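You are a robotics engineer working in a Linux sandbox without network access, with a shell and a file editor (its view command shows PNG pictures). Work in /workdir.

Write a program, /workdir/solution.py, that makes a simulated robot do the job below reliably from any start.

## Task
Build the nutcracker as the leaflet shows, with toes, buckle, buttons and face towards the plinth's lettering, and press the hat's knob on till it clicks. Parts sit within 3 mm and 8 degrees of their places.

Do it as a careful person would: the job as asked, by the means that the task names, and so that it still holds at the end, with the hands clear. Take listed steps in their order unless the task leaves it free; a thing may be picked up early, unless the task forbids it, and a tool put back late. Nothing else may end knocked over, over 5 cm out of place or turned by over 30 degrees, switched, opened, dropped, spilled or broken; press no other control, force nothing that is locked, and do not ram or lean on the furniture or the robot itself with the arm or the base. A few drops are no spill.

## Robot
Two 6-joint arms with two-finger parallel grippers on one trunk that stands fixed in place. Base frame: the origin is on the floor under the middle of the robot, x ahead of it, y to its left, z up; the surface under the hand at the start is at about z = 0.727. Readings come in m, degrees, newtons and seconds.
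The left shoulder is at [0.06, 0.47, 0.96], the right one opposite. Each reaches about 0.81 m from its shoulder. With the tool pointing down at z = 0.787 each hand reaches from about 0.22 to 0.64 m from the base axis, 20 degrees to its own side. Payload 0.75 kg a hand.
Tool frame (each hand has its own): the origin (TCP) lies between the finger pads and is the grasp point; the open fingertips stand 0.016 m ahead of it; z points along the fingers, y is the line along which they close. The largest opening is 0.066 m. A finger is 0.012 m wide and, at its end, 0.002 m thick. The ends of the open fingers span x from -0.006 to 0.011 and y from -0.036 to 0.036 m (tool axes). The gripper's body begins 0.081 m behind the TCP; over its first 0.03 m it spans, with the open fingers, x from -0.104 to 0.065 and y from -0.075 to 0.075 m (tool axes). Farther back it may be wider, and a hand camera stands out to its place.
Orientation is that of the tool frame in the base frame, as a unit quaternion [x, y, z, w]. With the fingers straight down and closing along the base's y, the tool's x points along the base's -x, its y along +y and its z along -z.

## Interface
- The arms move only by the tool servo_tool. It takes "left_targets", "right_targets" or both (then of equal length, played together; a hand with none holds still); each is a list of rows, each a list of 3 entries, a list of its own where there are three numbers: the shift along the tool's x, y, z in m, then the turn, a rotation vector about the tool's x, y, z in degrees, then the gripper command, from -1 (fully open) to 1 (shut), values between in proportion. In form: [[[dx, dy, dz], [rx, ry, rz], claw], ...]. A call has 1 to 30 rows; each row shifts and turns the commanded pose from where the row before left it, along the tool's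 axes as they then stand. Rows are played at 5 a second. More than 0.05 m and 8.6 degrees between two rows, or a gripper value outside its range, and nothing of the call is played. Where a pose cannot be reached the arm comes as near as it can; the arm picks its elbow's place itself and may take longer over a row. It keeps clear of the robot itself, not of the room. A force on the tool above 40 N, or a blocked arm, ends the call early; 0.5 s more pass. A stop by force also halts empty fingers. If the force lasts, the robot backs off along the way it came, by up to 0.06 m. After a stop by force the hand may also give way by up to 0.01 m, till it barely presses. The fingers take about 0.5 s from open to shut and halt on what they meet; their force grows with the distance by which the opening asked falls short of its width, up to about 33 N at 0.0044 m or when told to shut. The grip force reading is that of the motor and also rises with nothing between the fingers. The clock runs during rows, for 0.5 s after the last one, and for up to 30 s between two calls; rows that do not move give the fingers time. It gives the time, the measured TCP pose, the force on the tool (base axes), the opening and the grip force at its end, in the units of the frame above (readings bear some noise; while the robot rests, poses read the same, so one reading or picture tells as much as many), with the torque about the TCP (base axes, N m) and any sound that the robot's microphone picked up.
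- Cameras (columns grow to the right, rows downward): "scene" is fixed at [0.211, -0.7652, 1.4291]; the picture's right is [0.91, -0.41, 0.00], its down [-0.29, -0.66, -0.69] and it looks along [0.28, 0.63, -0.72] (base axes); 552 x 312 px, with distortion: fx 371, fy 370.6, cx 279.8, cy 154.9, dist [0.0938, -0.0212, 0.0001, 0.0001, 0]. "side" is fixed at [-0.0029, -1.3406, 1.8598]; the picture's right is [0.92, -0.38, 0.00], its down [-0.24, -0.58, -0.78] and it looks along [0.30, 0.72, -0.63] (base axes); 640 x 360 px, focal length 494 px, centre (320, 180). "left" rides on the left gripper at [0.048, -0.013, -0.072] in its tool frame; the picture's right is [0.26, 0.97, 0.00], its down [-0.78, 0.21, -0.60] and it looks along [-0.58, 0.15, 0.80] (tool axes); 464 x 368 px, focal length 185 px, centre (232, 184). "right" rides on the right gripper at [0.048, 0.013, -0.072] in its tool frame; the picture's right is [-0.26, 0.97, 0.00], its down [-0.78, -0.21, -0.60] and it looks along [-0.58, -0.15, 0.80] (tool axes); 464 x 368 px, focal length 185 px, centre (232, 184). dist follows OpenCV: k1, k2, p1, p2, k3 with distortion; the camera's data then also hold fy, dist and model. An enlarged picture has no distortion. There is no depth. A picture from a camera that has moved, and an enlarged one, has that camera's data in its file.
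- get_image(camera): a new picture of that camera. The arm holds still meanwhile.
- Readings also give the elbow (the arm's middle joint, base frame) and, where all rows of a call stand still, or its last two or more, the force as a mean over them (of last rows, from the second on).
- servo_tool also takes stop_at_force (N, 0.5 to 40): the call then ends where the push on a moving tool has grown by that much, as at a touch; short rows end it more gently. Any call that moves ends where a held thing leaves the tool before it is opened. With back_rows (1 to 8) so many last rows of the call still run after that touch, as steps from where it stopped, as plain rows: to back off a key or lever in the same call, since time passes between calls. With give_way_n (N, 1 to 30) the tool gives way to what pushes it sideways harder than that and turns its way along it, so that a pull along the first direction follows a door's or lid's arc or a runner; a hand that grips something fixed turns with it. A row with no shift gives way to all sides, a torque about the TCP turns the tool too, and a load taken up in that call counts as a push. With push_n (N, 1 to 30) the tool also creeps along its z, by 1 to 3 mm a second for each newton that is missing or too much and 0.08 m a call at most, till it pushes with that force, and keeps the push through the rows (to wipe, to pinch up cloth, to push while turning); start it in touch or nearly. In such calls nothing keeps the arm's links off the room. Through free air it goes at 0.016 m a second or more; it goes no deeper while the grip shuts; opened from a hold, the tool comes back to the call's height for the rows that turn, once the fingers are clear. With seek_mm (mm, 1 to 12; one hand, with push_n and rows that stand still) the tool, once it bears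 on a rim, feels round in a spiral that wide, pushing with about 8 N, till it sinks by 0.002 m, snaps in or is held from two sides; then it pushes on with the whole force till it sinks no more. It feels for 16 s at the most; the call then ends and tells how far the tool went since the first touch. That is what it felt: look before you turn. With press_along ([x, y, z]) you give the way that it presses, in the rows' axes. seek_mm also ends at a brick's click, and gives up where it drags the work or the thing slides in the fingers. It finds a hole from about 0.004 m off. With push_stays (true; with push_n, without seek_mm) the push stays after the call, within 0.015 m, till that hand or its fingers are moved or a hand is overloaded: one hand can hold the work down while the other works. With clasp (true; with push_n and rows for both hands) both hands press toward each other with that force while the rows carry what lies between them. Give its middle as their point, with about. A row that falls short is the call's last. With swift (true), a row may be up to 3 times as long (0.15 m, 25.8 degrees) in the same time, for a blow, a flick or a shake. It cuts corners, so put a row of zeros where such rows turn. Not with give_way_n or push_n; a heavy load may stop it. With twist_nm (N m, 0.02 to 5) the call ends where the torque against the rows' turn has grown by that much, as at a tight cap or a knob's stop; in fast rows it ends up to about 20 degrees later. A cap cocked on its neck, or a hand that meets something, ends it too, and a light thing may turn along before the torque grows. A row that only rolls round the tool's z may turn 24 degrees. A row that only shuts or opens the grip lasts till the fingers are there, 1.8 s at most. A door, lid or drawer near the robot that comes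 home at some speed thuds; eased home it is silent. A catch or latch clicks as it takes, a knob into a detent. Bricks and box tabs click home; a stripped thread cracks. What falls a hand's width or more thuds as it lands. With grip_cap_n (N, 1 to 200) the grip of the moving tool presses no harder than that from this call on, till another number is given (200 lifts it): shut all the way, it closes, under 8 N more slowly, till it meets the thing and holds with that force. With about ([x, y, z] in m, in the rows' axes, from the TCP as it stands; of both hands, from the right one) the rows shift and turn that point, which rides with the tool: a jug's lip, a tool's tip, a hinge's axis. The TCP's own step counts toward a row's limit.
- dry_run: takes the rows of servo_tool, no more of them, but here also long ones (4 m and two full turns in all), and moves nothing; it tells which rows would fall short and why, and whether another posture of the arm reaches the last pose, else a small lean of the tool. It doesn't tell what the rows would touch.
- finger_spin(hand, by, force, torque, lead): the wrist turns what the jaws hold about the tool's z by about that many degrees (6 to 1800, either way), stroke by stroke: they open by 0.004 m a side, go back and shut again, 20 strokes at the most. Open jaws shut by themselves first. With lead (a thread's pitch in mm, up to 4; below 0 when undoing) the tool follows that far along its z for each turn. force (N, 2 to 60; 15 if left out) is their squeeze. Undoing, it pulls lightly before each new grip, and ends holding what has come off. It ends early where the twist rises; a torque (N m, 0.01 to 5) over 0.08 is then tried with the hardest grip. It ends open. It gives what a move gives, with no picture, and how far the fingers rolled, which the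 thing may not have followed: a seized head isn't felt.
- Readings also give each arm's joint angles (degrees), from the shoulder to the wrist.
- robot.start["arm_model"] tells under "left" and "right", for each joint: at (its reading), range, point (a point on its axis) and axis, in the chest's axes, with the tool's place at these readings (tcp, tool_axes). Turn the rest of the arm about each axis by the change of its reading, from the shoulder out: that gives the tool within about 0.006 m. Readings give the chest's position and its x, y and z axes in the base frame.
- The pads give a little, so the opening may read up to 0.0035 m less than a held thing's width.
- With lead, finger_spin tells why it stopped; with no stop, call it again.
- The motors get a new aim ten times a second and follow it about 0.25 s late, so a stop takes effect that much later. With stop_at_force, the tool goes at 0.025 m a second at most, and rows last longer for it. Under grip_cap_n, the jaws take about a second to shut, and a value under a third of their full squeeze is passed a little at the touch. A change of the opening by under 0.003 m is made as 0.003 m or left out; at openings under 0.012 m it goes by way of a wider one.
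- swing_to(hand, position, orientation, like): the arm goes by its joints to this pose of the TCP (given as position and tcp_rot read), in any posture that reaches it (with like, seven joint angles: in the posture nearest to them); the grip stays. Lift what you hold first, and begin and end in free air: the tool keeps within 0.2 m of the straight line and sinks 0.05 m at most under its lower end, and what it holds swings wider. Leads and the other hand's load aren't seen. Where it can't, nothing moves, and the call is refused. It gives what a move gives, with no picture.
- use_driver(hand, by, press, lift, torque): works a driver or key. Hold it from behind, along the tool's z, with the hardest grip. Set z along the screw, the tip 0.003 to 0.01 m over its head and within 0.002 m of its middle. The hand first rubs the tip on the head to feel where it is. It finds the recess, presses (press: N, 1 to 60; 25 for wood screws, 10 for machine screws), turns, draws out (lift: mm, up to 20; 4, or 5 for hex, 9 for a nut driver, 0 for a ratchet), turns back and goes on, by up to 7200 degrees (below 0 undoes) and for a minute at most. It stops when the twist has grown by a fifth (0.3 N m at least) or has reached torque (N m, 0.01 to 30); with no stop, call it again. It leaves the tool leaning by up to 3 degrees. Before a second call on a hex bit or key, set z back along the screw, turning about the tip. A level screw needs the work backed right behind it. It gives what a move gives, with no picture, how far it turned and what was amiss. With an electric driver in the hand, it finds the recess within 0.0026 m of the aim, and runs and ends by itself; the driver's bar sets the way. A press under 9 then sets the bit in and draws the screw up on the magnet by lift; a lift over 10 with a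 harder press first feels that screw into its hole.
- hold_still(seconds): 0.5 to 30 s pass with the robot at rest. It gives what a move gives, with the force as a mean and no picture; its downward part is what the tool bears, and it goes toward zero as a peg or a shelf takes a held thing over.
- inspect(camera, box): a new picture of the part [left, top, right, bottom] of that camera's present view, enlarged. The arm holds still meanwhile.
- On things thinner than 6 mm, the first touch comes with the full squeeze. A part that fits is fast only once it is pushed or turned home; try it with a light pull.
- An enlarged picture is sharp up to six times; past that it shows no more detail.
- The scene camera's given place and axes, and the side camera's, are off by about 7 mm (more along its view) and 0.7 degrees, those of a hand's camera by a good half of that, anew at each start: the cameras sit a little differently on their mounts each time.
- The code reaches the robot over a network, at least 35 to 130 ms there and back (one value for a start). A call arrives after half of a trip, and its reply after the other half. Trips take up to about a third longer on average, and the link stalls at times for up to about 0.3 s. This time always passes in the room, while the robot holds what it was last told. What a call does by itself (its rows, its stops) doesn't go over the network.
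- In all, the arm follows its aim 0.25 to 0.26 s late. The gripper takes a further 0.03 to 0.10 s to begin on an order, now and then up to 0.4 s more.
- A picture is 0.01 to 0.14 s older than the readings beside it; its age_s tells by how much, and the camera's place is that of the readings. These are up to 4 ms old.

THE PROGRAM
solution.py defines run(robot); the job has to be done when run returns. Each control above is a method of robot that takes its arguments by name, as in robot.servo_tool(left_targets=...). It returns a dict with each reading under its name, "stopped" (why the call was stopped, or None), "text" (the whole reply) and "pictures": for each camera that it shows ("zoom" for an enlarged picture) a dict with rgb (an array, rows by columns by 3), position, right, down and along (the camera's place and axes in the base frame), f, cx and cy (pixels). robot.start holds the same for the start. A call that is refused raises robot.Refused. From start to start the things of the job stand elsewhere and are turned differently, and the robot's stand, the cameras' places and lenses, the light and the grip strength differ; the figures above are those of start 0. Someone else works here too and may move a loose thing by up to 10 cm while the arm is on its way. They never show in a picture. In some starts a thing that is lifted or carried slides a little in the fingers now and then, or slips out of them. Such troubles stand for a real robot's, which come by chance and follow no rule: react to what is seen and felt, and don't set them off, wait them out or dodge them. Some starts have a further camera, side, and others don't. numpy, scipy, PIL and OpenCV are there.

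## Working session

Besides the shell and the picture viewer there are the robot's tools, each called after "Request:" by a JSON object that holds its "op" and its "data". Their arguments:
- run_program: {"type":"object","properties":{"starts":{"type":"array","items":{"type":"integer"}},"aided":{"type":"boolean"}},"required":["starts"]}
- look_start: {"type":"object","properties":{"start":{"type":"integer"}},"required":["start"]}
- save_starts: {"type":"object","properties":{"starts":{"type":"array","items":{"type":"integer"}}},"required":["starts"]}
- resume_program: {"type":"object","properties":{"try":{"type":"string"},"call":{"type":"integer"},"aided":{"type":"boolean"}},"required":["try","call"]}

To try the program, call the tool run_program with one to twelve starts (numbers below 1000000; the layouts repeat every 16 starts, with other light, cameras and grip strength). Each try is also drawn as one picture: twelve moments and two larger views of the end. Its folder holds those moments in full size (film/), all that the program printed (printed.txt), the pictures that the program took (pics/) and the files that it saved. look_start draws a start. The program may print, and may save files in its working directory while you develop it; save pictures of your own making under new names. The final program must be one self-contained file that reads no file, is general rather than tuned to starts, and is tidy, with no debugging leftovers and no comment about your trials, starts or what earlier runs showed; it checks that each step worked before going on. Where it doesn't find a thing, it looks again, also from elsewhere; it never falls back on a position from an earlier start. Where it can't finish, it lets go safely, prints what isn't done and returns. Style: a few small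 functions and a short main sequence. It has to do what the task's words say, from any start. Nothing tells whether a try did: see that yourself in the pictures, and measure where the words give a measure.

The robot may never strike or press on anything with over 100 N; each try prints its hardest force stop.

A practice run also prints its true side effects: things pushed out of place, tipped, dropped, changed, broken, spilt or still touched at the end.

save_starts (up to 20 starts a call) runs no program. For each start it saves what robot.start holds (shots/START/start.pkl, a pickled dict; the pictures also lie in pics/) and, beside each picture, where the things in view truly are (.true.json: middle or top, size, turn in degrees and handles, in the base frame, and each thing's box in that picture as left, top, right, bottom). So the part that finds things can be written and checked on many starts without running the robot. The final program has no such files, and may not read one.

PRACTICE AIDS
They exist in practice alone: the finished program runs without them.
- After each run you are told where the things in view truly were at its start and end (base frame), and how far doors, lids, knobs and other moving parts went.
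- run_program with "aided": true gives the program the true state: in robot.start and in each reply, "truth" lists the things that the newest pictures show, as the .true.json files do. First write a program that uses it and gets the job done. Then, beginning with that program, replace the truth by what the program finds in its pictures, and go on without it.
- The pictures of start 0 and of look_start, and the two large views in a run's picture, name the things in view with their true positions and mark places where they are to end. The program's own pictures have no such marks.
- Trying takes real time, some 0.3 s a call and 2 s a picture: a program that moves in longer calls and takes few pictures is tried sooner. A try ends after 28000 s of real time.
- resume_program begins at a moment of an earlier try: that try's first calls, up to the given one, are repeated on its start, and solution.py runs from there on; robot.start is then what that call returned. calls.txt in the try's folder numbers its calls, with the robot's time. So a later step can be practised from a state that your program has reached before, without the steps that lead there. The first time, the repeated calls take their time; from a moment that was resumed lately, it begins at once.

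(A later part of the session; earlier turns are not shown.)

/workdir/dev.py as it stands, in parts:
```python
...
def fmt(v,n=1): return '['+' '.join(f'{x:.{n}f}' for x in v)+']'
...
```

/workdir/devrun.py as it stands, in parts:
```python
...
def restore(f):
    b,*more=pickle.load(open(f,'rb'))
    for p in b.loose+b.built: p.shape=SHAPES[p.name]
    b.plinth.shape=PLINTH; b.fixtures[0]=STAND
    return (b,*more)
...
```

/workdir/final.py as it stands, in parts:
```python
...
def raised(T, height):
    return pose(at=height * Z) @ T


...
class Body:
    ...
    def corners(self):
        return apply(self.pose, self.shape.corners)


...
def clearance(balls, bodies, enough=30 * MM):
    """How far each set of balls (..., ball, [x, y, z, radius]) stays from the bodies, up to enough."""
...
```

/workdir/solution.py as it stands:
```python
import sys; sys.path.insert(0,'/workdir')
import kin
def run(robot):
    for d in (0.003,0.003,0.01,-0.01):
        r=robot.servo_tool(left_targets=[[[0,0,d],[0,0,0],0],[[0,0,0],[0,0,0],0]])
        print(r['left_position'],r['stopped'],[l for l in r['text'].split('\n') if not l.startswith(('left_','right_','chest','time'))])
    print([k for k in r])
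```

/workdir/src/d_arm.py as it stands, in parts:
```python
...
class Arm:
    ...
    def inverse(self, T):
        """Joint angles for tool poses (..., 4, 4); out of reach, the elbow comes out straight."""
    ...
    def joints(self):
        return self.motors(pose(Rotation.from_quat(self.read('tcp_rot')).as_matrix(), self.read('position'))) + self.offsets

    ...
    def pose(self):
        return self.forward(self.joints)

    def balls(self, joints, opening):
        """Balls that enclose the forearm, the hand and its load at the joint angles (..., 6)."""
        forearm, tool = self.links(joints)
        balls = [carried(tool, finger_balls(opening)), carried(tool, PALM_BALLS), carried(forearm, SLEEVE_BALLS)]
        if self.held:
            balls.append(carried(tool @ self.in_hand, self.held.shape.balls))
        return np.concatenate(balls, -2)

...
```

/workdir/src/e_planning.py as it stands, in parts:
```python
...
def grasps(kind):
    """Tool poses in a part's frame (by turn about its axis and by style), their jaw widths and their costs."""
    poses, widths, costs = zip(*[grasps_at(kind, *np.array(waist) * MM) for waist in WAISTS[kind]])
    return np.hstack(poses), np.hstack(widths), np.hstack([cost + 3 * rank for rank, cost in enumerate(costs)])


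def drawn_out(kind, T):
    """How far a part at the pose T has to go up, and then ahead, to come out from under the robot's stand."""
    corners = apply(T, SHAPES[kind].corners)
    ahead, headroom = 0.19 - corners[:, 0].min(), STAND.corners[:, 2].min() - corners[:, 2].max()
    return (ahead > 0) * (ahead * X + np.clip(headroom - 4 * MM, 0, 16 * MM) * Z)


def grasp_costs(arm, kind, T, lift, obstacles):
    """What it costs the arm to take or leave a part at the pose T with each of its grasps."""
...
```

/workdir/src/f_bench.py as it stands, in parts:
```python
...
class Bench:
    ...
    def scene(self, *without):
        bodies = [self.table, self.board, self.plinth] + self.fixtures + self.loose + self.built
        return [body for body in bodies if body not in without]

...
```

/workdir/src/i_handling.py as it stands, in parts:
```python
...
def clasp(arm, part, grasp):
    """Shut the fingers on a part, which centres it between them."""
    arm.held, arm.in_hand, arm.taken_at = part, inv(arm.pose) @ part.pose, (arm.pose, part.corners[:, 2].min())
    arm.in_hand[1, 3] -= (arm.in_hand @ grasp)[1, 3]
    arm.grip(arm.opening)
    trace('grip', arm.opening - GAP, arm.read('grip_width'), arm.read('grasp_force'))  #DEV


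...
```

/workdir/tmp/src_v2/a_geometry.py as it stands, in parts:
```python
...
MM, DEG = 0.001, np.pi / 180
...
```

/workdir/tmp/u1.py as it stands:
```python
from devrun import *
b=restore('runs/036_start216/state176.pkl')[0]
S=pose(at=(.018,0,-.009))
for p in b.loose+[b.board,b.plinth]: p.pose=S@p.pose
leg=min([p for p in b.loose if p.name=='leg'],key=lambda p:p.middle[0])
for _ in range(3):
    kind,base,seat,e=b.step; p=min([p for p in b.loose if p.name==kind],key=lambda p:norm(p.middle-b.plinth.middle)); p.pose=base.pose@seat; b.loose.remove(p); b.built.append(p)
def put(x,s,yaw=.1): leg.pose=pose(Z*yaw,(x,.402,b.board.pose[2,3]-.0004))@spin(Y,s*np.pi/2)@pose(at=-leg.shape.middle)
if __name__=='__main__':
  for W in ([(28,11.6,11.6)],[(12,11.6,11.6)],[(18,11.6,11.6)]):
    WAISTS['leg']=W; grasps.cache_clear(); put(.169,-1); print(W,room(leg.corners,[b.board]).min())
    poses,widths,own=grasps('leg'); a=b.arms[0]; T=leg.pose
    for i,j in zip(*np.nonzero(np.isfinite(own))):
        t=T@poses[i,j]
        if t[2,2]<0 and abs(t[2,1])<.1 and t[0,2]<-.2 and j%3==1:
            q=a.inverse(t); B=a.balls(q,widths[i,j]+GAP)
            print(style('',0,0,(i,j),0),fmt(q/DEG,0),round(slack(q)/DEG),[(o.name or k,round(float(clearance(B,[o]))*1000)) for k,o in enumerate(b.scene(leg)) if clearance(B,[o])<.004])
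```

```bash
cd /workdir && cat src/h_finding.py; cat tmp/ed.py; cat tmp/solution_dev.py
```

```text
# ---------------------------------------------------------------- finding things

RESTING = spread(10, 10, 3, 6, 6, 20)
LEVEL = spread(20, 20, 0.3, 0.1, 0.1, 5)
SURE, SEEN, STILL_THERE = 0.5, 0.27, 0.15  # the least ratings of a sure find, of any find, and of a thing where it was left


@functools.cache
def restings(kind):
    """The ways in which a part can rest with its middle over the origin, upright first, each in all its turns."""
    shape, ways = SHAPES[kind], []
    faces = ConvexHull(shape.corners - shape.middle).equations
    for down in [-Z, X] + [Z] * (kind != 'leg') + [-X, Y, -Y] * (kind in KEYED):
        *down, depth = faces[(faces[:, :3] @ down / faces[:, 3]).argmin()]
        T = pose(Rotation.align_vectors(-Z, down)[0].as_matrix(), -depth * Z) @ pose(at=-shape.middle)
        ways.append(TURNS[::2 if kind in KEYED or abs(down[2]) < 0.9 else 36] @ T)
    return ways


def overlay(views, images, points, scene):
    """For each view, its image's values at a grid of points, masked where these are hidden."""
    layers = []
    for view, image in zip(views, images):
        (pixels, depth), seen = view.project(points), view.shows(points)
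        seen[seen] = view.cast(scene, pixels[seen])[0] * depth[seen] < 1
        hidden = cv2.dilate(np.uint8(~seen), np.ones((5, 5)))
        values = np.atleast_3d(sample(image, pixels))
        layers.append(np.ma.array(values, mask=hidden[..., None] + 0 * values))
    return np.ma.stack(layers)


def find_work(bench, views):
    """Find the plinth again, with what is built on it."""
    before = bench.plinth.pose
    seen = search(views, bench.plinth, [bench.plinth] + bench.built, before @ spin(Z, np.arange(-30, 31, 10) * DEG),
                  grid(0.16, 6 * MM, (X, Y)), 5 * MM, LEVEL)
    found, bench.plinth.pose = bench.plinth.pose, before
    trace('work', seen, fmt(offset(before, found)[:3] * 1000))  #DEV
    if seen < SEEN:
        raise Trouble('the plinth is not to be seen')
    bench.shift_work(found @ inv(before))


def find_furnishings(bench, views):
    """Find the board under the plinth and the leaflet behind it, in a picture of the table as from above."""
    level = bench.plinth.pose[2, 3] - 6 * MM
    points = np.array(block(range(1000, 100, -3), range(750, -750, -3), (level / MM,))).reshape(300, 500, 3) * MM
    rgb = np.ma.median(overlay(views, [view.smooth for view in views], points, [STAND]), 0)
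    warmth = np.ma.log((rgb[..., 0] + 10) / (rgb[..., 2] + 10))
    woody = np.interp(warmth.data - np.percentile(warmth.compressed(), 85), (-0.4, -0.05), (0, 1))
    woody = woody[tuple(ndimage.distance_transform_edt(warmth.mask, return_indices=True)[1])][..., None]
    rgb = woody * PAINTS['table'] + (1 - woody) * PAINTS['grey']
    above = View(dict(rgb=rgb, f=1 / MM, cx=250, cy=150), Body(None, pose(-np.c_[Y, X, Z], (0.55, 0, level + 3))))
    board, lip = bench.board, Body(slab('grey', (-210, 210), (0, 100), (0, 10), 5), None)
    search([above], board, [board, bench.table], pose(at=bench.plinth.pose[:3, 3]) @ spin(Z, np.arange(-180, 0, 4) * DEG),
           grid(0.18, 12 * MM, (X, Y)), 10 * MM, LEVEL)
    priors = {board: (board.pose, LEVEL), **{view.eye: (view.eye.expected, spread(1.5, 0.3)) for view in views}}
    fit(views, [board, bench.plinth], [board, bench.table, bench.plinth] + bench.built, priors, 6 * MM)
    behind = [board.pose @ pose(Z * turn * DEG, (x, 0.3, -12 * MM)) for turn in range(-40, 41, 5) for x in (-0.22, 0, 0.22)]
    seen = search([above], lip, [lip, bench.table], behind, grid(0.17, 12 * MM, (X, Y)), 10 * MM, LEVEL)
    trace('furnishings', above, board, lip, seen)  #DEV
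    if seen < SEEN:
        raise Trouble('the leaflet is not to be seen')
    bench.fixtures = [STAND, Body(LEAFLET, lip.pose)]


def bumps(bench, views):
    """Points on and around the board at which the views agree that something small stands out, the plainest first."""
    points = np.array(block(range(-520, 521, 4), range(-240, 301, 4), (6,))).reshape(261, -1, 3) * MM
    points, solid = apply(bench.board.pose, points), [bench.plinth] + bench.fixtures + bench.built
    points[room(points, [bench.plinth]) < 0] += 30 * MM * Z
    blobs = [cv2.blur(sum(cv2.cornerMinEigenVal(colour, 21) for colour in cv2.split(view.smooth)), (11, 11))
             for view in views]
    layers = np.ma.log(overlay(views, blobs, points, solid)[..., 0] / 3e-5 + 1)
    strength = ndimage.gaussian_filter((layers.sum(0) / (layers.count(0) + 0.5)).filled(0), 2)
    strength -= 0.7 * ndimage.grey_opening(strength, 32)
    trace('bump', strength)  #DEV
    peaks = (strength == ndimage.maximum_filter(strength, 7)) & (strength > 0.7)
    return points[peaks][np.argsort(-strength[peaks])][:45]


def clear_views(bench, views, point):
    """The pieces around a point of the views that show it from near and from aside."""
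    def hindrance(view):
        near = point + grid(20 * MM, 20 * MM) + 20 * MM * Z
        pixels, depth = view.project(near)
        hidden = (view.cast(bench.scene()[2:], pixels)[0] * depth > 1) | ~view.shows(near)
        return depth.mean() + hidden.mean() + 0.4 * unit(view.eye.pose[:3, 3] - point)[2] ** 6

    return [view.around(point, 0.11) for view in sorted(views, key=hindrance)[:3] if view.shows(point)]


def strokes(colours):
    """Where the side of the head, unrolled to half mm by degrees, has dark lines or spots."""
    light = tones(colours)[..., 0]
    return np.minimum((ndimage.grey_closing(light, (13, 1)) - light) / 0.25, 1)


def face_merits(views, head, scene):
    """How well a head's face, turned on by each whole degree, suits the dark strokes that the views show on it."""
    side, painted = wrapped(*np.meshgrid(np.arange(-180, 180), np.arange(80) / 2)) * MM, np.full((80, 360, 3), 200, np.uint8)
    for paint, corners in FACE:
        cv2.fillPoly(painted, [np.int32(np.round(corners * (1, 2) + (180, 0)))], PAINTS[paint])
    points, evidence = apply(head.pose, side), np.zeros(side.shape[:2])
    for view in views:
        pixels, depth = view.project(points)
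        facing = (unit(apply(inv(head.pose), view.eye.pose[:3, 3]) - side) * unit(side * [1, 1, 0])).sum(-1)
        seen = view.shows(points) & (facing > 0.4)
        seen[seen] = view.cast(scene, pixels[seen])[0] * (depth[seen] - 2 * MM) < 1
        evidence += seen * facing * (strokes(sample(view.smooth, pixels)) - 0.3)
    return np.fft.irfft(np.fft.rfft(evidence) * np.fft.rfft(strokes(painted)).conj()).sum(0) / strokes(painted).sum()


def likely_turns(views, part, scene):
    """The turns about its own axis that are worth trying on a part, the likeliest first."""
    if part.name != 'head':
        return TURNS[::2 if part.name in KEYED else 36]
    merits = face_merits(views, part, scene) - np.interp(range(360), (0, 20, 180, 340, 360), (0, 0.02, 0.03, 0.02, 0))
    trace('face', merits)  #DEV
    return spin(Z, merits.argmax() * DEG) @ TURNS[np.roll(merits, -merits.argmax())[::10] > merits.max() - 0.05]


def orient(views, part, scene, eyes=()):
    """Fit a part again in its likely turns about its own axis, and end for end if it lies; rates the fit."""
    poses = np.empty((0, 4, 4))
    for part.pose in [part.pose] + [part.pose @ part.shape.end_for_end] * bool(abs(part.pose[2, 2]) < 0.7):
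        shift, _ = next(sweep(views, [part], scene, grid(12 * MM, MM, [part.pose[:3, 2]]), 1.2 * MM))
        part.pose = pose(at=shift) @ part.pose
        poses = np.vstack([poses, part.pose @ likely_turns(views, part, scene)])
    gaps = clearance(carried(poses, part.shape.balls), [body for body in scene if body is not part], 0.0)
    return search(views, part, scene, poses[gaps > gaps.max() - 5 * MM], grid(4.5 * MM, 1.5 * MM), 1.2 * MM, RESTING, eyes)


def plausibility(bench, part):
    """1, or less for a part that would be upside down, or sunk in the table, the board or the plinth."""
    ground = [bench.board, bench.table]
    sunk = room(part.corners, ground + [bench.plinth] * (part.name != 'drum')) < -3 * MM
    afloat = np.interp(room(part.middle, ground) / part.shape.half.min(), (0.2, 0.5), (0, 1))
    return (1 - sunk.mean()) ** 2 * afloat * (0.8 if part.pose[2, 2] < -0.9 else 1)


def try_kind(bench, views, point, kind, upright, instead_of=None, spares=2):
    """A part of that kind, upright or not, as it best explains the views near a point; and how well it does."""
    part, place = Body(SHAPES[kind], None, kind), pose(at=point - 6 * MM * Z)
    scene = [body for body in bench.scene(instead_of) if room(point, [body]) < 0.08] + [part]
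    size, (standing, *others) = part.shape.radius, restings(kind)
    shifts = grid((40 if instead_of else 12) * MM + 0.45 * size, 2.5 * MM + 0.06 * size, (X, Y))
    off_board = shifts[room(point + shifts - 12 * MM * Z, [bench.board]) > -5.5 * MM]
    shifts = np.vstack([shifts, off_board - 6 * MM * Z, off_board - 12 * MM * Z])
    local = apply(inv(bench.board.pose), point)
    for axis in np.flatnonzero(np.abs(np.abs(local) - BOARD.half)[:2] < size):
        others.append(spin(np.cross(Z, bench.board.pose[:3, axis]), np.sign(local[axis]) * 20 * DEG) @ standing)
    poses = place @ (standing if upright else np.vstack(others))
    rating = search(views, part, scene, poses, shifts, 1.5 * MM + 0.04 * size, RESTING, spares=spares)
    rating = orient(views, part, scene) if rating > SEEN else rating
    core = apply(part.pose, part.shape.balls[:, :3]) * 0.7 + part.middle * 0.3
    shown = sum(np.mean(view.shows(core) & (view.cast(scene, view.project(core)[0])[2] == len(scene) - 1)) for view in views)
    return rating * plausibility(bench, part) * min(shown / 1.2, 1), part


def best_kit(bench, found, least):
    """The best rated of the found parts, as many of each kind as are not built in yet, and the kinds that lack."""
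    parts, lacking = [], collections.Counter(step[0] for step in STEPS[len(bench.built):])
    found = [(rating * 0.8 ** sum(name == part.name and norm(place - part.middle) < 20 * MM for name, place in bench.refuted), part)
             for rating, part in found]
    for rating, part in best_first(found):
        if rating > least and lacking[part.name] and room(part.middle, parts) > 0.6 * part.shape.half.min():
            parts.append(part)
            lacking[part.name] -= 1
    return parts, list(+lacking)


def find_parts(bench, views, found, spares):
    """Add what the views show of the parts that still lack, with ratings, to those found."""
    bench.loose, (kind, base, seat, _) = [], bench.step
    point = apply(base.pose @ seat, 8 * MM * Z)
    found += [try_kind(bench, clear_views(bench, views, point), point, kind, upright) for upright in (True, False)]
    points = bumps(bench, views)
    for upright, (rank, point) in itertools.product((True, False), enumerate(points)):
        sure, lacking = best_kit(bench, found, np.interp(rank, (10, 24), (SURE, 0.8 * SURE)))
        if lacking and room(point, sure) > 8 * MM:
            pieces = clear_views(bench, views, point)
            found += [try_kind(bench, pieces, point, kind, upright, spares=spares) for kind in lacking]
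    bench.loose, lacking = best_kit(bench, found, SEEN)
    bench.suspects = [Body(SHAPES[kind], pose(at=point)) for kind in lacking for point in points[:20]
                      if room(point, bench.loose) > 8 * MM]
    trace('survey', bench, views, found)  #DEV


def survey(bench, views):
    """Find the work, the board, the leaflet and the loose parts in views of the whole table; in doubt, look again."""
    found = []
    for again in (False, True, True):
        views = bench.tour() if again else views
        find_work(bench, views)
        find_furnishings(bench, views)
        find_parts(bench, views, found, 12 if again else 2)
        if again or not best_kit(bench, found, SEEN)[1]:
            for part in bench.loose[len(best_kit(bench, found, SURE)[0]):]:
                with contextlib.suppress(Trouble):
                    examine(bench, part)
                    found.append((1.0, part))
        if not best_kit(bench, found, SURE)[1]:
            break


def telling_view(bench, part, views, margin=35 * MM):
    """A close view of a part, by either arm and from a new side, that best tells its pose from a rival one."""
    rival, others = Body(part.shape, (part.rivals or [part.pose @ spin(Z, np.pi)])[0]), bench.scene(part)
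    sides = [unit(view.eye.pose[:3, 3] - part.middle) for view in views]

    def merit(arm, joints):
        view = arm.preview(joints)
        pixel, depth = view.project(part.middle)
        pixels = pixel + grid(1, 0.07, (X, Y))[:, :2] * part.shape.radius * view.f / depth
        (_, paint, which), (_, other_paint, _) = (view.cast([body] + others, pixels) for body in (part, rival))
        novelty = min([1] + [norm(unit(view.eye.pose[:3, 3] - part.middle) - side) for side in sides])
        return ((paint != other_paint).sum() + 0.1 * (which == 0).sum()) * novelty / (depth + 0.1)

    options = [(arm, joints) for arm in bench.arms
               for joints in close_viewpoints(arm, part.corners, bench.scene() + bench.other(arm).bodies(PARK))]
    if not options:
        raise Trouble(f'no camera can face the {part.name}')
    arm, joints = max(options, key=lambda option: merit(*option))
    bench.travel(bench.other(arm), PARK)
    bench.travel(arm, joints)
    return bench.shoot(arm).close_up(part.corners, margin)


def locate(bench, part, views):
    """Measure a loose part in close views, even if it has rolled or fallen over."""
    before, point = part.pose, np.r_[part.middle[:2], max(bench.board.pose[2, 3], part.corners[:, 2].min()) + 6 * MM]
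    search(views, part, bench.scene(), [part.pose], grid(14 * MM, 2 * MM), 2 * MM, RESTING)
    seen = orient(views, part, bench.scene(), [view.eye for view in views[1:]]) * plausibility(bench, part)
    if seen < 2 * SEEN:
        for rating, other in [try_kind(bench, views, point, part.name, upright, part) for upright in (True, False)]:
            trace('other', seen, rating)  #DEV
            if rating > seen + 0.1:
                seen, part.pose, part.rivals = rating, other.pose, other.rivals
    trace('observe', 'examine', views, bench.scene(), [part], [before], [seen])  #DEV
    if seen < SEEN:
        part.pose = before
        bench.refuted.append((part.name, part.middle))
        raise Trouble(f'the {part.name} is not where it was seen')


def countersink(bench, view, leg):
    """How plainly a view shows the countersink round the bore in a leg's foot; below 0 where it shows a bare bore."""
    fit([view], [leg], bench.scene(), {leg: (leg.pose, spread(1, 1))}, 1.5 * MM)
    pixels, depth = view.project(apply(leg.pose, np.multiply.outer((3.9 * MM, 4.5 * MM), TURNS[:, :3, 0])))
    colours = sample(view.smooth, pixels)
    telling = (view.cast(bench.scene(), pixels[1])[0] * (depth[1] - MM) < 1) & (colours.min((0, 2)) < 245)
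    step = ndimage.uniform_filter1d(np.subtract(*tones(colours)[..., 0]) * telling, 5, mode='wrap')
    facing = unit(leg.pose[:3, 3] - view.eye.pose[:3, 3]) @ leg.pose[:3, 2]
    trace('ring', facing, telling, step, view, pixels)  #DEV
    return max(facing - 0.3, 0) * telling @ (np.minimum(np.abs(step), 0.06) - 0.018)


def find_foot(bench, leg):
    """Settle which end of a lying leg is its foot."""
    views, ends, votes = [], (leg.pose, leg.pose @ leg.shape.end_for_end), np.zeros(2)
    while len(views) < 4 and np.ptp(votes) < 0.25:
        views.append(telling_view(bench, leg, views, 0))
        for end, leg.pose in enumerate(ends):
            votes[end] += countersink(bench, views[-1], leg)
        leg.pose, leg.rivals = ends[votes.argmax()], [ends[1 - votes.argmax()]]
    trace('votes', fmt(votes, 2))  #DEV


def in_doubt(bench, part, views):
    if part.name == 'head':
        return face_merits(views, part, bench.scene())[0] < 0.15
    return part.rivals and part.name != 'leg'


def examine(bench, part):
    """Look closely at a loose part from new sides till its pose is beyond doubt; gives the arm that faces it."""
    for arm in bench.arms:
        arm.opening = OPEN
    views = [telling_view(bench, part, [])]
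    while len(views) < 2 or len(views) < 4 and in_doubt(bench, part, views):
        views.append(telling_view(bench, part, views))
        locate(bench, part, views)
    if part.name == 'leg' and abs(part.pose[2, 2]) < 0.7:
        find_foot(bench, part)
    return views[-1].eye.arm
def ed(f,*pairs):
    import glob
    f=glob.glob(f'/workdir/src/{f}_*.py')[0] if len(f)==1 else '/workdir/'+f; s=open(f).read()
    for a,b in zip(pairs[::2],pairs[1::2]):
        if isinstance(a,tuple):
            i=s.index(a[0]); j=s.index(a[1],i) if a[1] else len(s); s=s[:i]+b+s[j:]
        else:
            assert s.count(a)==1,(s.count(a),a); s=s.replace(a,b)
    open(f,'w').write(s)
import sys; sys.path.insert(0,'/workdir')
from devrun import run
```

```bash
cd /workdir && cat tmp/u3.py; cat tmp/m5.py; ls runs | tail -12; grep -n "plan\|Trouble\|grip" runs/040_*232*/log.txt | head -20
```

```text
from u1 import *
for x,dx in ((.169,0),(.164,-.006),(.160,-.008),(.155,-.008)):
      b.board.pose=pose(at=dx*X)@b.board.pose
      for yaw in (0,.1,.2):
        put(x,-1,yaw); print(x,yaw,round(room(leg.corners,[b.board]).min()*1000,1),end=' '); t=time.time()
        try: r=b.plan(leg,b.plinth.pose@pose(at=(.014,.01,.072)),.053); print(fmt(r[3][:3,2]),fmt(r[3][:3,3],2),round(time.time()-t))
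        except Trouble as e: print(e)
      b.board.pose=pose(at=-dx*X)@b.board.pose
from devrun import *
d=sys.argv[1]; t0,t1=map(float,sys.argv[2:4])
L,_=pickle.load(open(d+'/lag.pkl','rb')); b=restore(sorted(glob.glob(d+'/state*.pkl'))[0])[0]; A={a.side:a for a in b.arms}
for s,aim,m,t,F,h in L:
    if t0<t<t1 and s=='left':
        a=A[s]; q=m+a.offsets; T=a.forward(q); c=[clearance(carried(T,B),[STAND],.1)*1000 for B in (finger_balls(.033),PALM_BALLS[:14],PALM_BALLS[14:17],PALM_BALLS[17:])]
        print(round(t),fmt(m/DEG,0),fmt((aim-m)/DEG),fmt(T[:3,3]*1000,0),fmt(F,0),fmt(c,0),'H'*h)
039_start264
039_start280
039_start296
039_start312
039_start328
040_start221
040_start232
040_start241
040_start245
040_start248
040_start312
041_start232
21:plan boot:L20f(0.7) home
24:grip 0.024 0.0229 24.3
57:plan boot:L0f(0.7) home
60:grip 0.024 0.0236 24.2
89:plan boot:L10(0.8) home
92:grip 0.024 0.0229 24.3
125:plan leg:L10f(0.6) home
128:grip 0.023 0.0216 24.0
153:plan leg:LP140s(15.6) rest
165:grip 0.023 0.0209 24.3
168:Trouble: the left arm was stopped: stopped in row 4 (left hand): the force on the tool passed its limit at 47 N (the readings are from after the stop); the commanded pose is now the measured one.
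171:Trouble: the leg is not in the fingers.
172:Trouble: the left arm was stopped: stopped in row 2 (left hand): the arm was blocked (arm near the robot's body); the commanded pose is now the measured one.
192:Trouble: no grasp takes the leg to its place.
217:Trouble: no grasp takes the leg to its place.
```

```bash
cd /workdir && cat tmp/u1.py; sed -n 1,20p runs/040_start232/log.txt | cut -c1-220; sed -n 145,172p runs/040_start232/log.txt | cut -c1-220
```

```text
from devrun import *
b=restore('runs/036_start216/state176.pkl')[0]
S=pose(at=(.018,0,-.009))
for p in b.loose+[b.board,b.plinth]: p.pose=S@p.pose
leg=min([p for p in b.loose if p.name=='leg'],key=lambda p:p.middle[0])
for _ in range(3):
    kind,base,seat,e=b.step; p=min([p for p in b.loose if p.name==kind],key=lambda p:norm(p.middle-b.plinth.middle)); p.pose=base.pose@seat; b.loose.remove(p); b.built.append(p)
def put(x,s,yaw=.1): leg.pose=pose(Z*yaw,(x,.402,b.board.pose[2,3]-.0004))@spin(Y,s*np.pi/2)@pose(at=-leg.shape.middle)
if __name__=='__main__':
  for W in ([(28,11.6,11.6)],[(12,11.6,11.6)],[(18,11.6,11.6)]):
    WAISTS['leg']=W; grasps.cache_clear(); put(.169,-1); print(W,room(leg.corners,[b.board]).min())
    poses,widths,own=grasps('leg'); a=b.arms[0]; T=leg.pose
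    for i,j in zip(*np.nonzero(np.isfinite(own))):
        t=T@poses[i,j]
        if t[2,2]<0 and abs(t[2,1])<.1 and t[0,2]<-.2 and j%3==1:
            q=a.inverse(t); B=a.balls(q,widths[i,j]+GAP)
            print(style('',0,0,(i,j),0),fmt(q/DEG,0),round(slack(q)/DEG),[(o.name or k,round(float(clearance(B,[o]))*1000)) for k,o in enumerate(b.scene(leg)) if clearance(B,[o])<.004])
calibrated 0.0 18 of 18 sup [0.72 0.81] [-0.9 0.0 -0.4 2.4 2.7 -5.8][1.9 -0.3 0.1 -0.2 0.1 0.1] [1.2 -0.3 -0.3 -3.6 0.0 1.1][-1.9 0.3 -0.1 -0.5 0.1 0.2] t 200.7
work 0.571 [-0.0 0.0 0.0]
survey boot68 arm61 arm60 chest58 leg55 boot51 leg46(t91) hat46 skirt40 drum39 knob32(t92) head30 cpu 170
other 0.507 0.126
other 0.507 0.499
obs1 examine leg:0.51 [-14.0 -3.0 -1.6 0.1 -0.7 -0.4] alt [0.98]
ring 0.72 36 0.032
ring 0.53 36 0.043
votes [0.00 0.41]
obs2 examine hat:0.65 [-0.6 -0.4 0.3 -0.5 0.2 0.0] alt [0.00]
other 0.479 0.443
other 0.479 0.18
obs3 examine skirt:0.48 [-0.2 0.1 -0.1 -0.3 0.3 -0.4] alt [0.86]
other 0.51 0.47
other 0.51 0.211
obs4 examine drum:0.51 [0.1 1.3 -0.1 -0.6 0.5 -0.0] alt [0.00]
obs5 examine knob:0.63 [-0.8 0.9 0.9 1.4 0.2 -2.1] alt [0.00]
obs6 examine head:0.59 [-0.7 -0.1 0.0 0.5 0.3 -0.1] alt [0.00]
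== 0 boot call 213 pics 71 t 464 cpu 184 wall 520
obs7 examine boot:0.63 [-0.1 -0.2 -0.5 0.3 0.1 -0.2] alt [0.53]
obs32 sight leg:0.59 [-1.1 -0.5 -0.1 -0.2 0.3 -0.0] plinth:0.39 [0.7 -0.5 0.1 0.1 -0.1 0.0] 
SITS leg [-0.3 -0.1 0.1 0.2]
== 3 leg call 557 pics 139 t 1024 cpu 213 wall 1147
other 0.534 0.144
other 0.534 0.515
obs33 examine leg:0.53 [-39.7 -6.5 0.3 2.9 -13.8 -179.2] alt [0.96]
ring 0.86 35 0.033
votes [0.00 0.29]
plan leg:LP140s(15.6) rest
obs34 resting leg:0.46 [0.3 -0.3 -0.7 -0.2 0.9 -0.3] 
lag 8
obs35 resting leg:0.28 [-0.3 -0.2 0.2 0.1 -0.6 0.1] 
  settle [10.9 0.6 7.5]
  settle [10.9 0.6 7.5]
  settle [10.9 0.6 7.5]
  settle [10.9 0.6 7.5]
  settle [10.9 0.6 7.5]
  settle [10.9 0.6 7.5]
  settle [10.9 0.6 7.5]
  settle [10.9 0.6 7.5]
grip 0.023 0.0209 24.3
lag 9
obs36 held leg:0.52 [0.3 0.1 0.0 0.1 -0.5 -0.5] 
Trouble: the left arm was stopped: stopped in row 4 (left hand): the force on the tool passed its limit at 47 N (the readings are from after the stop); the commanded pose is now the measured one.
obs37 held leg:0.44 [0.9 0.8 1.2 0.7 -0.4 -1.9] 
SOUND 'thud'
Trouble: the leg is not in the fingers.
Trouble: the left arm was stopped: stopped in row 2 (left hand): the arm was blocked (arm near the robot's body); the commanded pose is now the measured one.
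```

```bash
cd /workdir && cat > tmp/e1.py <<'E'
import sys; sys.path.insert(0,'tmp'); from ed import ed
ed('d',"OPEN = 66 * MM\n","SAG, SAG_PLAY = np.array([[0, -1, -0.35, 0, 0, 0], [0.8, 1.6, 1.2, 1.3, 1, 1.3]]) * DEG  # under the arm's weight\nOPEN = 66 * MM\n",
 "np.array([0, -1, -0.35, 0, 0, 0]) * DEG, DRAG, np.ones(6)","SAG, DRAG, np.ones(6)",
 "self.sag = self.sag + miss - self.way * (self.drag - before)","self.sag = np.clip(self.sag + miss - self.way * (self.drag - before), SAG - SAG_PLAY, SAG + SAG_PLAY)")
ed('i',"    arm.held, arm.in_hand, arm.taken_at = part, inv(arm.pose) @ part.pose, (arm.pose, part.corners[:, 2].min())\n",
 "    arm.held, arm.in_hand = part, inv(arm.pose) @ part.pose\n",
 "    clasp(arm, part, grasp)\n    for shift in drawn_out(part.name, part.pose) * [Z, X]:\n",
 "    up, ahead = drawn_out(part.name, part.pose) * [Z, X]\n    arm.taken_at = pose(at=ahead) @ arm.pose, part.corners[:, 2].min()\n    clasp(arm, part, grasp)\n    for shift in (up, ahead):\n")
E
./py tmp/e1.py; cat devrun.py | head -150
```

```text
import sys; sys.path.insert(0,'/workdir')
import dev
from dev import *
TRUTH=[]
def verdict(things):
    P=[t for t in things if 'plinth' in t['name']][0]; T=pose(Z*P['yaw']*DEG,P['centre'])@pose(at=-.0625*Z); base={'plinth':pose()}; out=[]; ok=True
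    for k,on,seat,e in STEPS:
        S=base[on]@pose(at=np.array(seat)*MM); base.setdefault(k,S); m=apply(T@S,SHAPES[k].middle)
        t=min([t for t in things if t['name'].endswith(k)],key=lambda t:norm(t['centre']-m),default=None)
        if t is None: out.append(k+'?'); continue
        d=norm(t['centre']-m)*1000; y=(t['yaw']-P['yaw']+180)%360-180 if k in KEYED else 0; ok&=d<3 and abs(y)<8 and t['tilt']<8
        out.append(f'{k[:2]}{d:.0f}'+f'/{y:+.0f}'*(k in KEYED)+f't{t["tilt"]}'*(t['tilt']>1))
    return ('OK ' if ok else 'FAIL ')+' '.join(out)
class Counted:
    def __init__(s,robot,n=0): s.robot,s.n,s.start,s.Refused,s.pics=robot,n,robot.start,robot.Refused,0
    def servo_tool(s,**k): s.n+=1; return s.robot.servo_tool(**k)
    def swing_to(s,**k): s.n+=1; return s.robot.swing_to(**k)
    def inspect(s,**k): s.n+=1; s.pics+=1; r=s.robot.inspect(**k); TRUTH.append((NOBS[0]+1,s.n,r.get('truth'))); return r
def save(b,name,*more):
    r=b.arms[0].robot; R=[a.reading for a in b.arms]
    for a in b.arms: a.robot=None; a.reading={k:v for k,v in a.reading.items() if k!='pictures'}
    pickle.dump((b,*more),open(name,'wb'))
    for a,x in zip(b.arms,R): a.robot=r; a.reading=x
def restore(f):
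    b,*more=pickle.load(open(f,'rb'))
    for p in b.loose+b.built: p.shape=SHAPES[p.name]
    b.plinth.shape=PLINTH; b.fixtures[0]=STAND
    return (b,*more)
def run(robot):
    out,sys.stdout=sys.stdout,open('log.txt','w')
    R=Counted(robot); t0=time.time(); add0,survey0=dev.add_part,dev.survey
    def add(b):
        save(b,f'state{R.n}.pkl'); print(f'== {len(b.built)} {b.step[0]} call {R.n} pics {R.pics} t {max(a.reading["time"] for a in b.arms):.0f} cpu {time.process_time():.0f} wall {time.time()-t0:.0f}',flush=True)
        if len(b.built)>=STOP[0] and R.pics: raise SystemExit
        HOOK['keep']=lambda n,*m:save(b,n,*m); add0(b)
    def sur(b,views):
        save(b,f'survey{R.n}.pkl',views); NS.append(len(b.built))
        if len(NS)>6 or NS[1:].count(len(b.built))>2: raise SystemExit
        HOOK['keep']=lambda n,*m:save(b,n,*m); survey0(b,views)
    dev.add_part,dev.survey=add,sur; STOP=[99]; NS=[]
    if robot.start['time']>1:
        f,*stop=open('/workdir/resume.txt').read().split(); b=restore(f)[0]; R.n=int(f.split('state')[-1][:-4]); STOP=[int(x) for x in stop] or STOP
        for a in b.arms: a.robot=R
        dev.Bench,B0=(lambda r:(setattr(dev,'Bench',B0),b)[1]),dev.Bench; dev.calibrate=lambda b:None
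        dev.survey=lambda b,v:v and sur(b,v)
        if len(STOP)>1: dev.clear_hands=lambda b:sys.exit()
    try: dev.run(R)
    except SystemExit: pass
    except Exception:
        import traceback; traceback.print_exc(file=out); print('CRASH')
    pickle.dump((LAG,TRUTH),open('lag.pkl','wb'))
    if 'truth' in robot.start: print('VERDICT',verdict(sum((robot.get_image(camera=c)['truth'] for c in ('scene','left','right')),[])))
    print(f'== end call {R.n} pics {R.pics} cpu {time.process_time():.0f} wall {time.time()-t0:.0f} mem {__import__("resource").getrusage(0).ru_maxrss>>10}',flush=True); sys.stdout=out
```

```bash
cd /workdir && cat > tmp/m6.py <<'E'
from devrun import *
S=[]
for f in glob.glob('runs/03[567]*/state*.pkl')+glob.glob('runs/040*/state*.pkl'):
    if '232' in f.split('/')[1] or '248' in f.split('/')[1]: continue
    try: b=restore(f)[0]
    except Exception as e: continue
    S+=[a.sag/DEG for a in b.arms]
S=np.array(S); print(len(S)); print(np.round(np.percentile(S,[0,.5,5,50,95,99.5,100],axis=0),2))
E
./py tmp/m6.py
cat > tmp/u4.py <<'E'
from u1 import *
put(.166,-1,.1)
poses,widths,own=grasps('leg'); a=b.arms[0]
for play in (0,.0025):
    T=raised(leg.pose,play+.0004); c=grasp_costs(a,'leg',T,LIFT,b.scene(leg))
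    seen=set()
    for i,j in sorted(zip(*np.nonzero(np.isfinite(c))),key=lambda ij:c[ij])[:25]:
        q=a.inverse(T@poses[i,j]); B=a.balls(q,widths[i,j]+GAP)
        print(play,i,j,round(c[i,j],1),fmt((T@poses[i,j])[:3,2],2),round(float(clearance(B,[STAND],.1))*1000))
E
cd /workdir && PYTHONPATH=tmp ./py tmp/u4.py
```

```text
692
[[-0.17 -1.76 -1.07 -0.53 -0.62 -0.46]
 [-0.11 -1.54 -0.88 -0.49 -0.39 -0.42]
 [-0.07 -1.46 -0.69 -0.34 -0.31 -0.26]
 [ 0.   -1.16 -0.37  0.    0.    0.  ]
 [ 0.07 -0.99 -0.2   0.33  0.16  0.2 ]
 [ 0.11 -0.33 -0.1   0.52  0.37  0.45]
 [ 0.12 -0.09 -0.07  0.56  0.53  0.73]]Traceback (most recent call last):
  File "/workdir/tmp/u4.py", line 1, in <module>
    from u1 import *
  File "/workdir/tmp/u1.py", line 1, in <module>
    from devrun import *
  File "/workdir/devrun.py", line 2, in <module>
    import dev
  File "/workdir/dev.py", line 6, in <module>
    for f in sorted(glob.glob('/workdir/src/[a-y]_*.py')): exec(compile(open(f).read(),f,'exec'))
                                                           ~~~~^^^^^^^^^^^^^^^^^^^^^^^^^^^^^^^^^^
  File "/workdir/src/a_geometry.py", line 13, in <module>
    import cv2
ModuleNotFoundError: No module named 'cv2'
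```

```bash
cd /workdir && cat > tmp/e1.py <<'E'
import sys; sys.path.insert(0,'tmp'); from ed import ed
ed('d',("SAG, SAG_PLAY","OPEN = 66"),"SAG = np.array([0, -1, -0.35, 0, 0, 0]) * DEG  # what makes up for the arm's weight, to within a degree\n",
 "SAG - SAG_PLAY, SAG + SAG_PLAY","SAG - DEG, SAG + DEG")
E
./py tmp/e1.py; ./py tmp/u4.py
```

```text
0 17 181 6.6 [-0.65 0.07 -0.75] 3
0 17 182 12.2 [-0.65 0.07 -0.75] 4
0 18 182 13.4 [-0.64 -0.06 -0.77] 4
0 18 86 15.1 [-0.76 -0.08 -0.64] 2
0 17 86 15.8 [-0.77 0.03 -0.63] 2
0 18 188 16.0 [-0.76 -0.08 -0.64] 14
0 18 181 17.1 [-0.64 -0.06 -0.77] 1
0 17 188 20.2 [-0.77 0.03 -0.63] 14
0 18 187 23.0 [-0.76 -0.08 -0.64] 11
0 16 182 25.2 [-0.67 0.20 -0.72] 1
0.0025 18 187 6.8 [-0.76 -0.08 -0.64] 11
0.0025 18 186 8.1 [-0.76 -0.08 -0.64] 7
0.0025 17 187 9.0 [-0.77 0.03 -0.63] 11
0.0025 16 182 13.2 [-0.67 0.20 -0.72] 3
0.0025 17 181 13.2 [-0.65 0.07 -0.75] 2
0.0025 18 182 13.2 [-0.64 -0.06 -0.77] 4
0.0025 18 188 13.7 [-0.76 -0.08 -0.64] 14
0.0025 17 182 13.7 [-0.65 0.07 -0.75] 3
0.0025 17 188 14.3 [-0.77 0.03 -0.63] 12
0.0025 18 86 15.7 [-0.76 -0.08 -0.64] 2
0.0025 18 181 17.0 [-0.64 -0.06 -0.77] 1
0.0025 17 186 21.1 [-0.77 0.03 -0.63] 9
```

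```bash
cd /workdir && grep -n -A22 "^def room" src/a_geometry.py
```

```text
175:def room(points, bodies):
176-    """How far points are from the bodies, up to 0.1 m."""
177-    return clearance(np.insert(points, 3, 0, -1)[..., None, :], bodies, 0.1)
```

```bash
cd /workdir && grep -n -A16 "^def clearance" src/a_geometry.py; cat > tmp/e1.py <<'E'
import sys; sys.path.insert(0,'tmp'); from ed import ed
ed('e',"    costs[usable] = np.where(gaps > MM, (5 * MM / gaps) ** 2 + strain, np.inf)\n",
"    held_off = GUARD - clearance(arm.balls(joints[0, usable], widths[usable]), [STAND], GUARD)\n    costs[usable] = np.where(gaps > MM, (5 * MM / gaps) ** 2 + strain + held_off / MM, np.inf)\n",
"RANDOM = np.random","GUARD = 15 * MM  # the robot keeps its hands so far from its own stand\nRANDOM = np.random")
E
./py tmp/e1.py; ./py tmp/u4.py | head -5; ./py tmp/u3.py
```

```text
161:def clearance(balls, bodies, enough=30 * MM):
162-    """How far each set of balls (..., ball, [x, y, z, radius]) stays from the bodies, up to enough."""
163-    flat = balls.reshape(-1, 4).astype(np.float32)
164-    gaps = np.full(len(flat), enough)
165-    for body in bodies:
166-        to_local = inv(body.pose @ pose(at=body.shape.middle)).astype(np.float32)
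167-        local = to_local[:3, :3] @ flat[:, :3].T + to_local[:3, 3:]
168-        near = np.flatnonzero((np.abs(local) - body.shape.half[:, None]).max(0) < flat[:, 3] + gaps)
169-        points = np.vstack([local[:, near] + body.shape.middle[:, None], np.ones(len(near))]).astype(np.float32)
170-        for _, planes in body.shape.solids if len(near) else []:
171-            gaps[near] = np.minimum(gaps[near], (planes.astype(np.float32) @ points).max(0) - flat[near, 3])
172-    return gaps.reshape(balls.shape[:-1]).min(-1)
173-
174-
175-def room(points, bodies):
176-    """How far points are from the bodies, up to 0.1 m."""
177-    return clearance(np.insert(points, 3, 0, -1)[..., None, :], bodies, 0.1)
0 18 188 17.1 [-0.76 -0.08 -0.64] 14
0 17 181 18.6 [-0.65 0.07 -0.75] 3
0 17 188 20.8 [-0.77 0.03 -0.63] 14
0 17 182 22.6 [-0.65 0.07 -0.75] 4
0 18 182 23.7 [-0.64 -0.06 -0.77] 4
0.169 0 1.4 plan leg:LP130s(24.3) rest
[-0.8 -0.6 0.0] [0.41 0.06 0.75] 18
0.169 0.1 2.1 plan leg:LP130s(31.3) rest
[-0.7 -0.7 0.0] [0.41 0.06 0.75] 17
0.169 0.2 3.0 plan leg:LP130s(32.7) rest
[-0.6 -0.8 0.0] [0.40 0.06 0.75] 17
0.164 0 0.4 plan leg:LP130s(26.2) rest
[-0.8 -0.6 0.0] [0.40 0.06 0.75] 17
0.164 0.1 1.1 plan leg:LP130X(43.7) rest
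[-0.7 -0.7 0.0] [0.40 0.06 0.75] 18
0.164 0.2 2.0 plan leg:LP140s(46.9) rest
[0.9 0.5 0.0] [0.47 0.10 0.75] 18
0.16 0 2.3 plan leg:LP140s(44.6) rest
[0.9 0.3 0.0] [0.46 0.10 0.75] 18
0.16 0.1 3.0 plan leg:LP140s(49.4) rest
[0.9 0.4 0.0] [0.46 0.10 0.75] 18
0.16 0.2 4.0 plan leg:LP140X(40.9) rest
[-0.6 -0.8 0.0] [0.41 0.06 0.75] 18
0.155 0 7.2 plan leg:LP140X(40.8) rest
[0.9 0.3 0.0] [0.46 0.10 0.75] 19
0.155 0.1 7.9 plan leg:LP140X(43.1) rest
[0.9 0.4 0.0] [0.46 0.10 0.75] 19
0.155 0.2 8.8 plan leg:LP140X(57.9) rest
[-0.6 -0.8 0.0] [0.41 0.06 0.75] 19
```

```bash
cd /workdir && cp tmp/solution_dev.py solution.py && (./py tmp/dry.py 24 2>&1 | tail -3)
```

```text
24 L8: arm:R30(4.5)> knob:L100fs(15.3)> | t1553 n746 low1 cpu75
```

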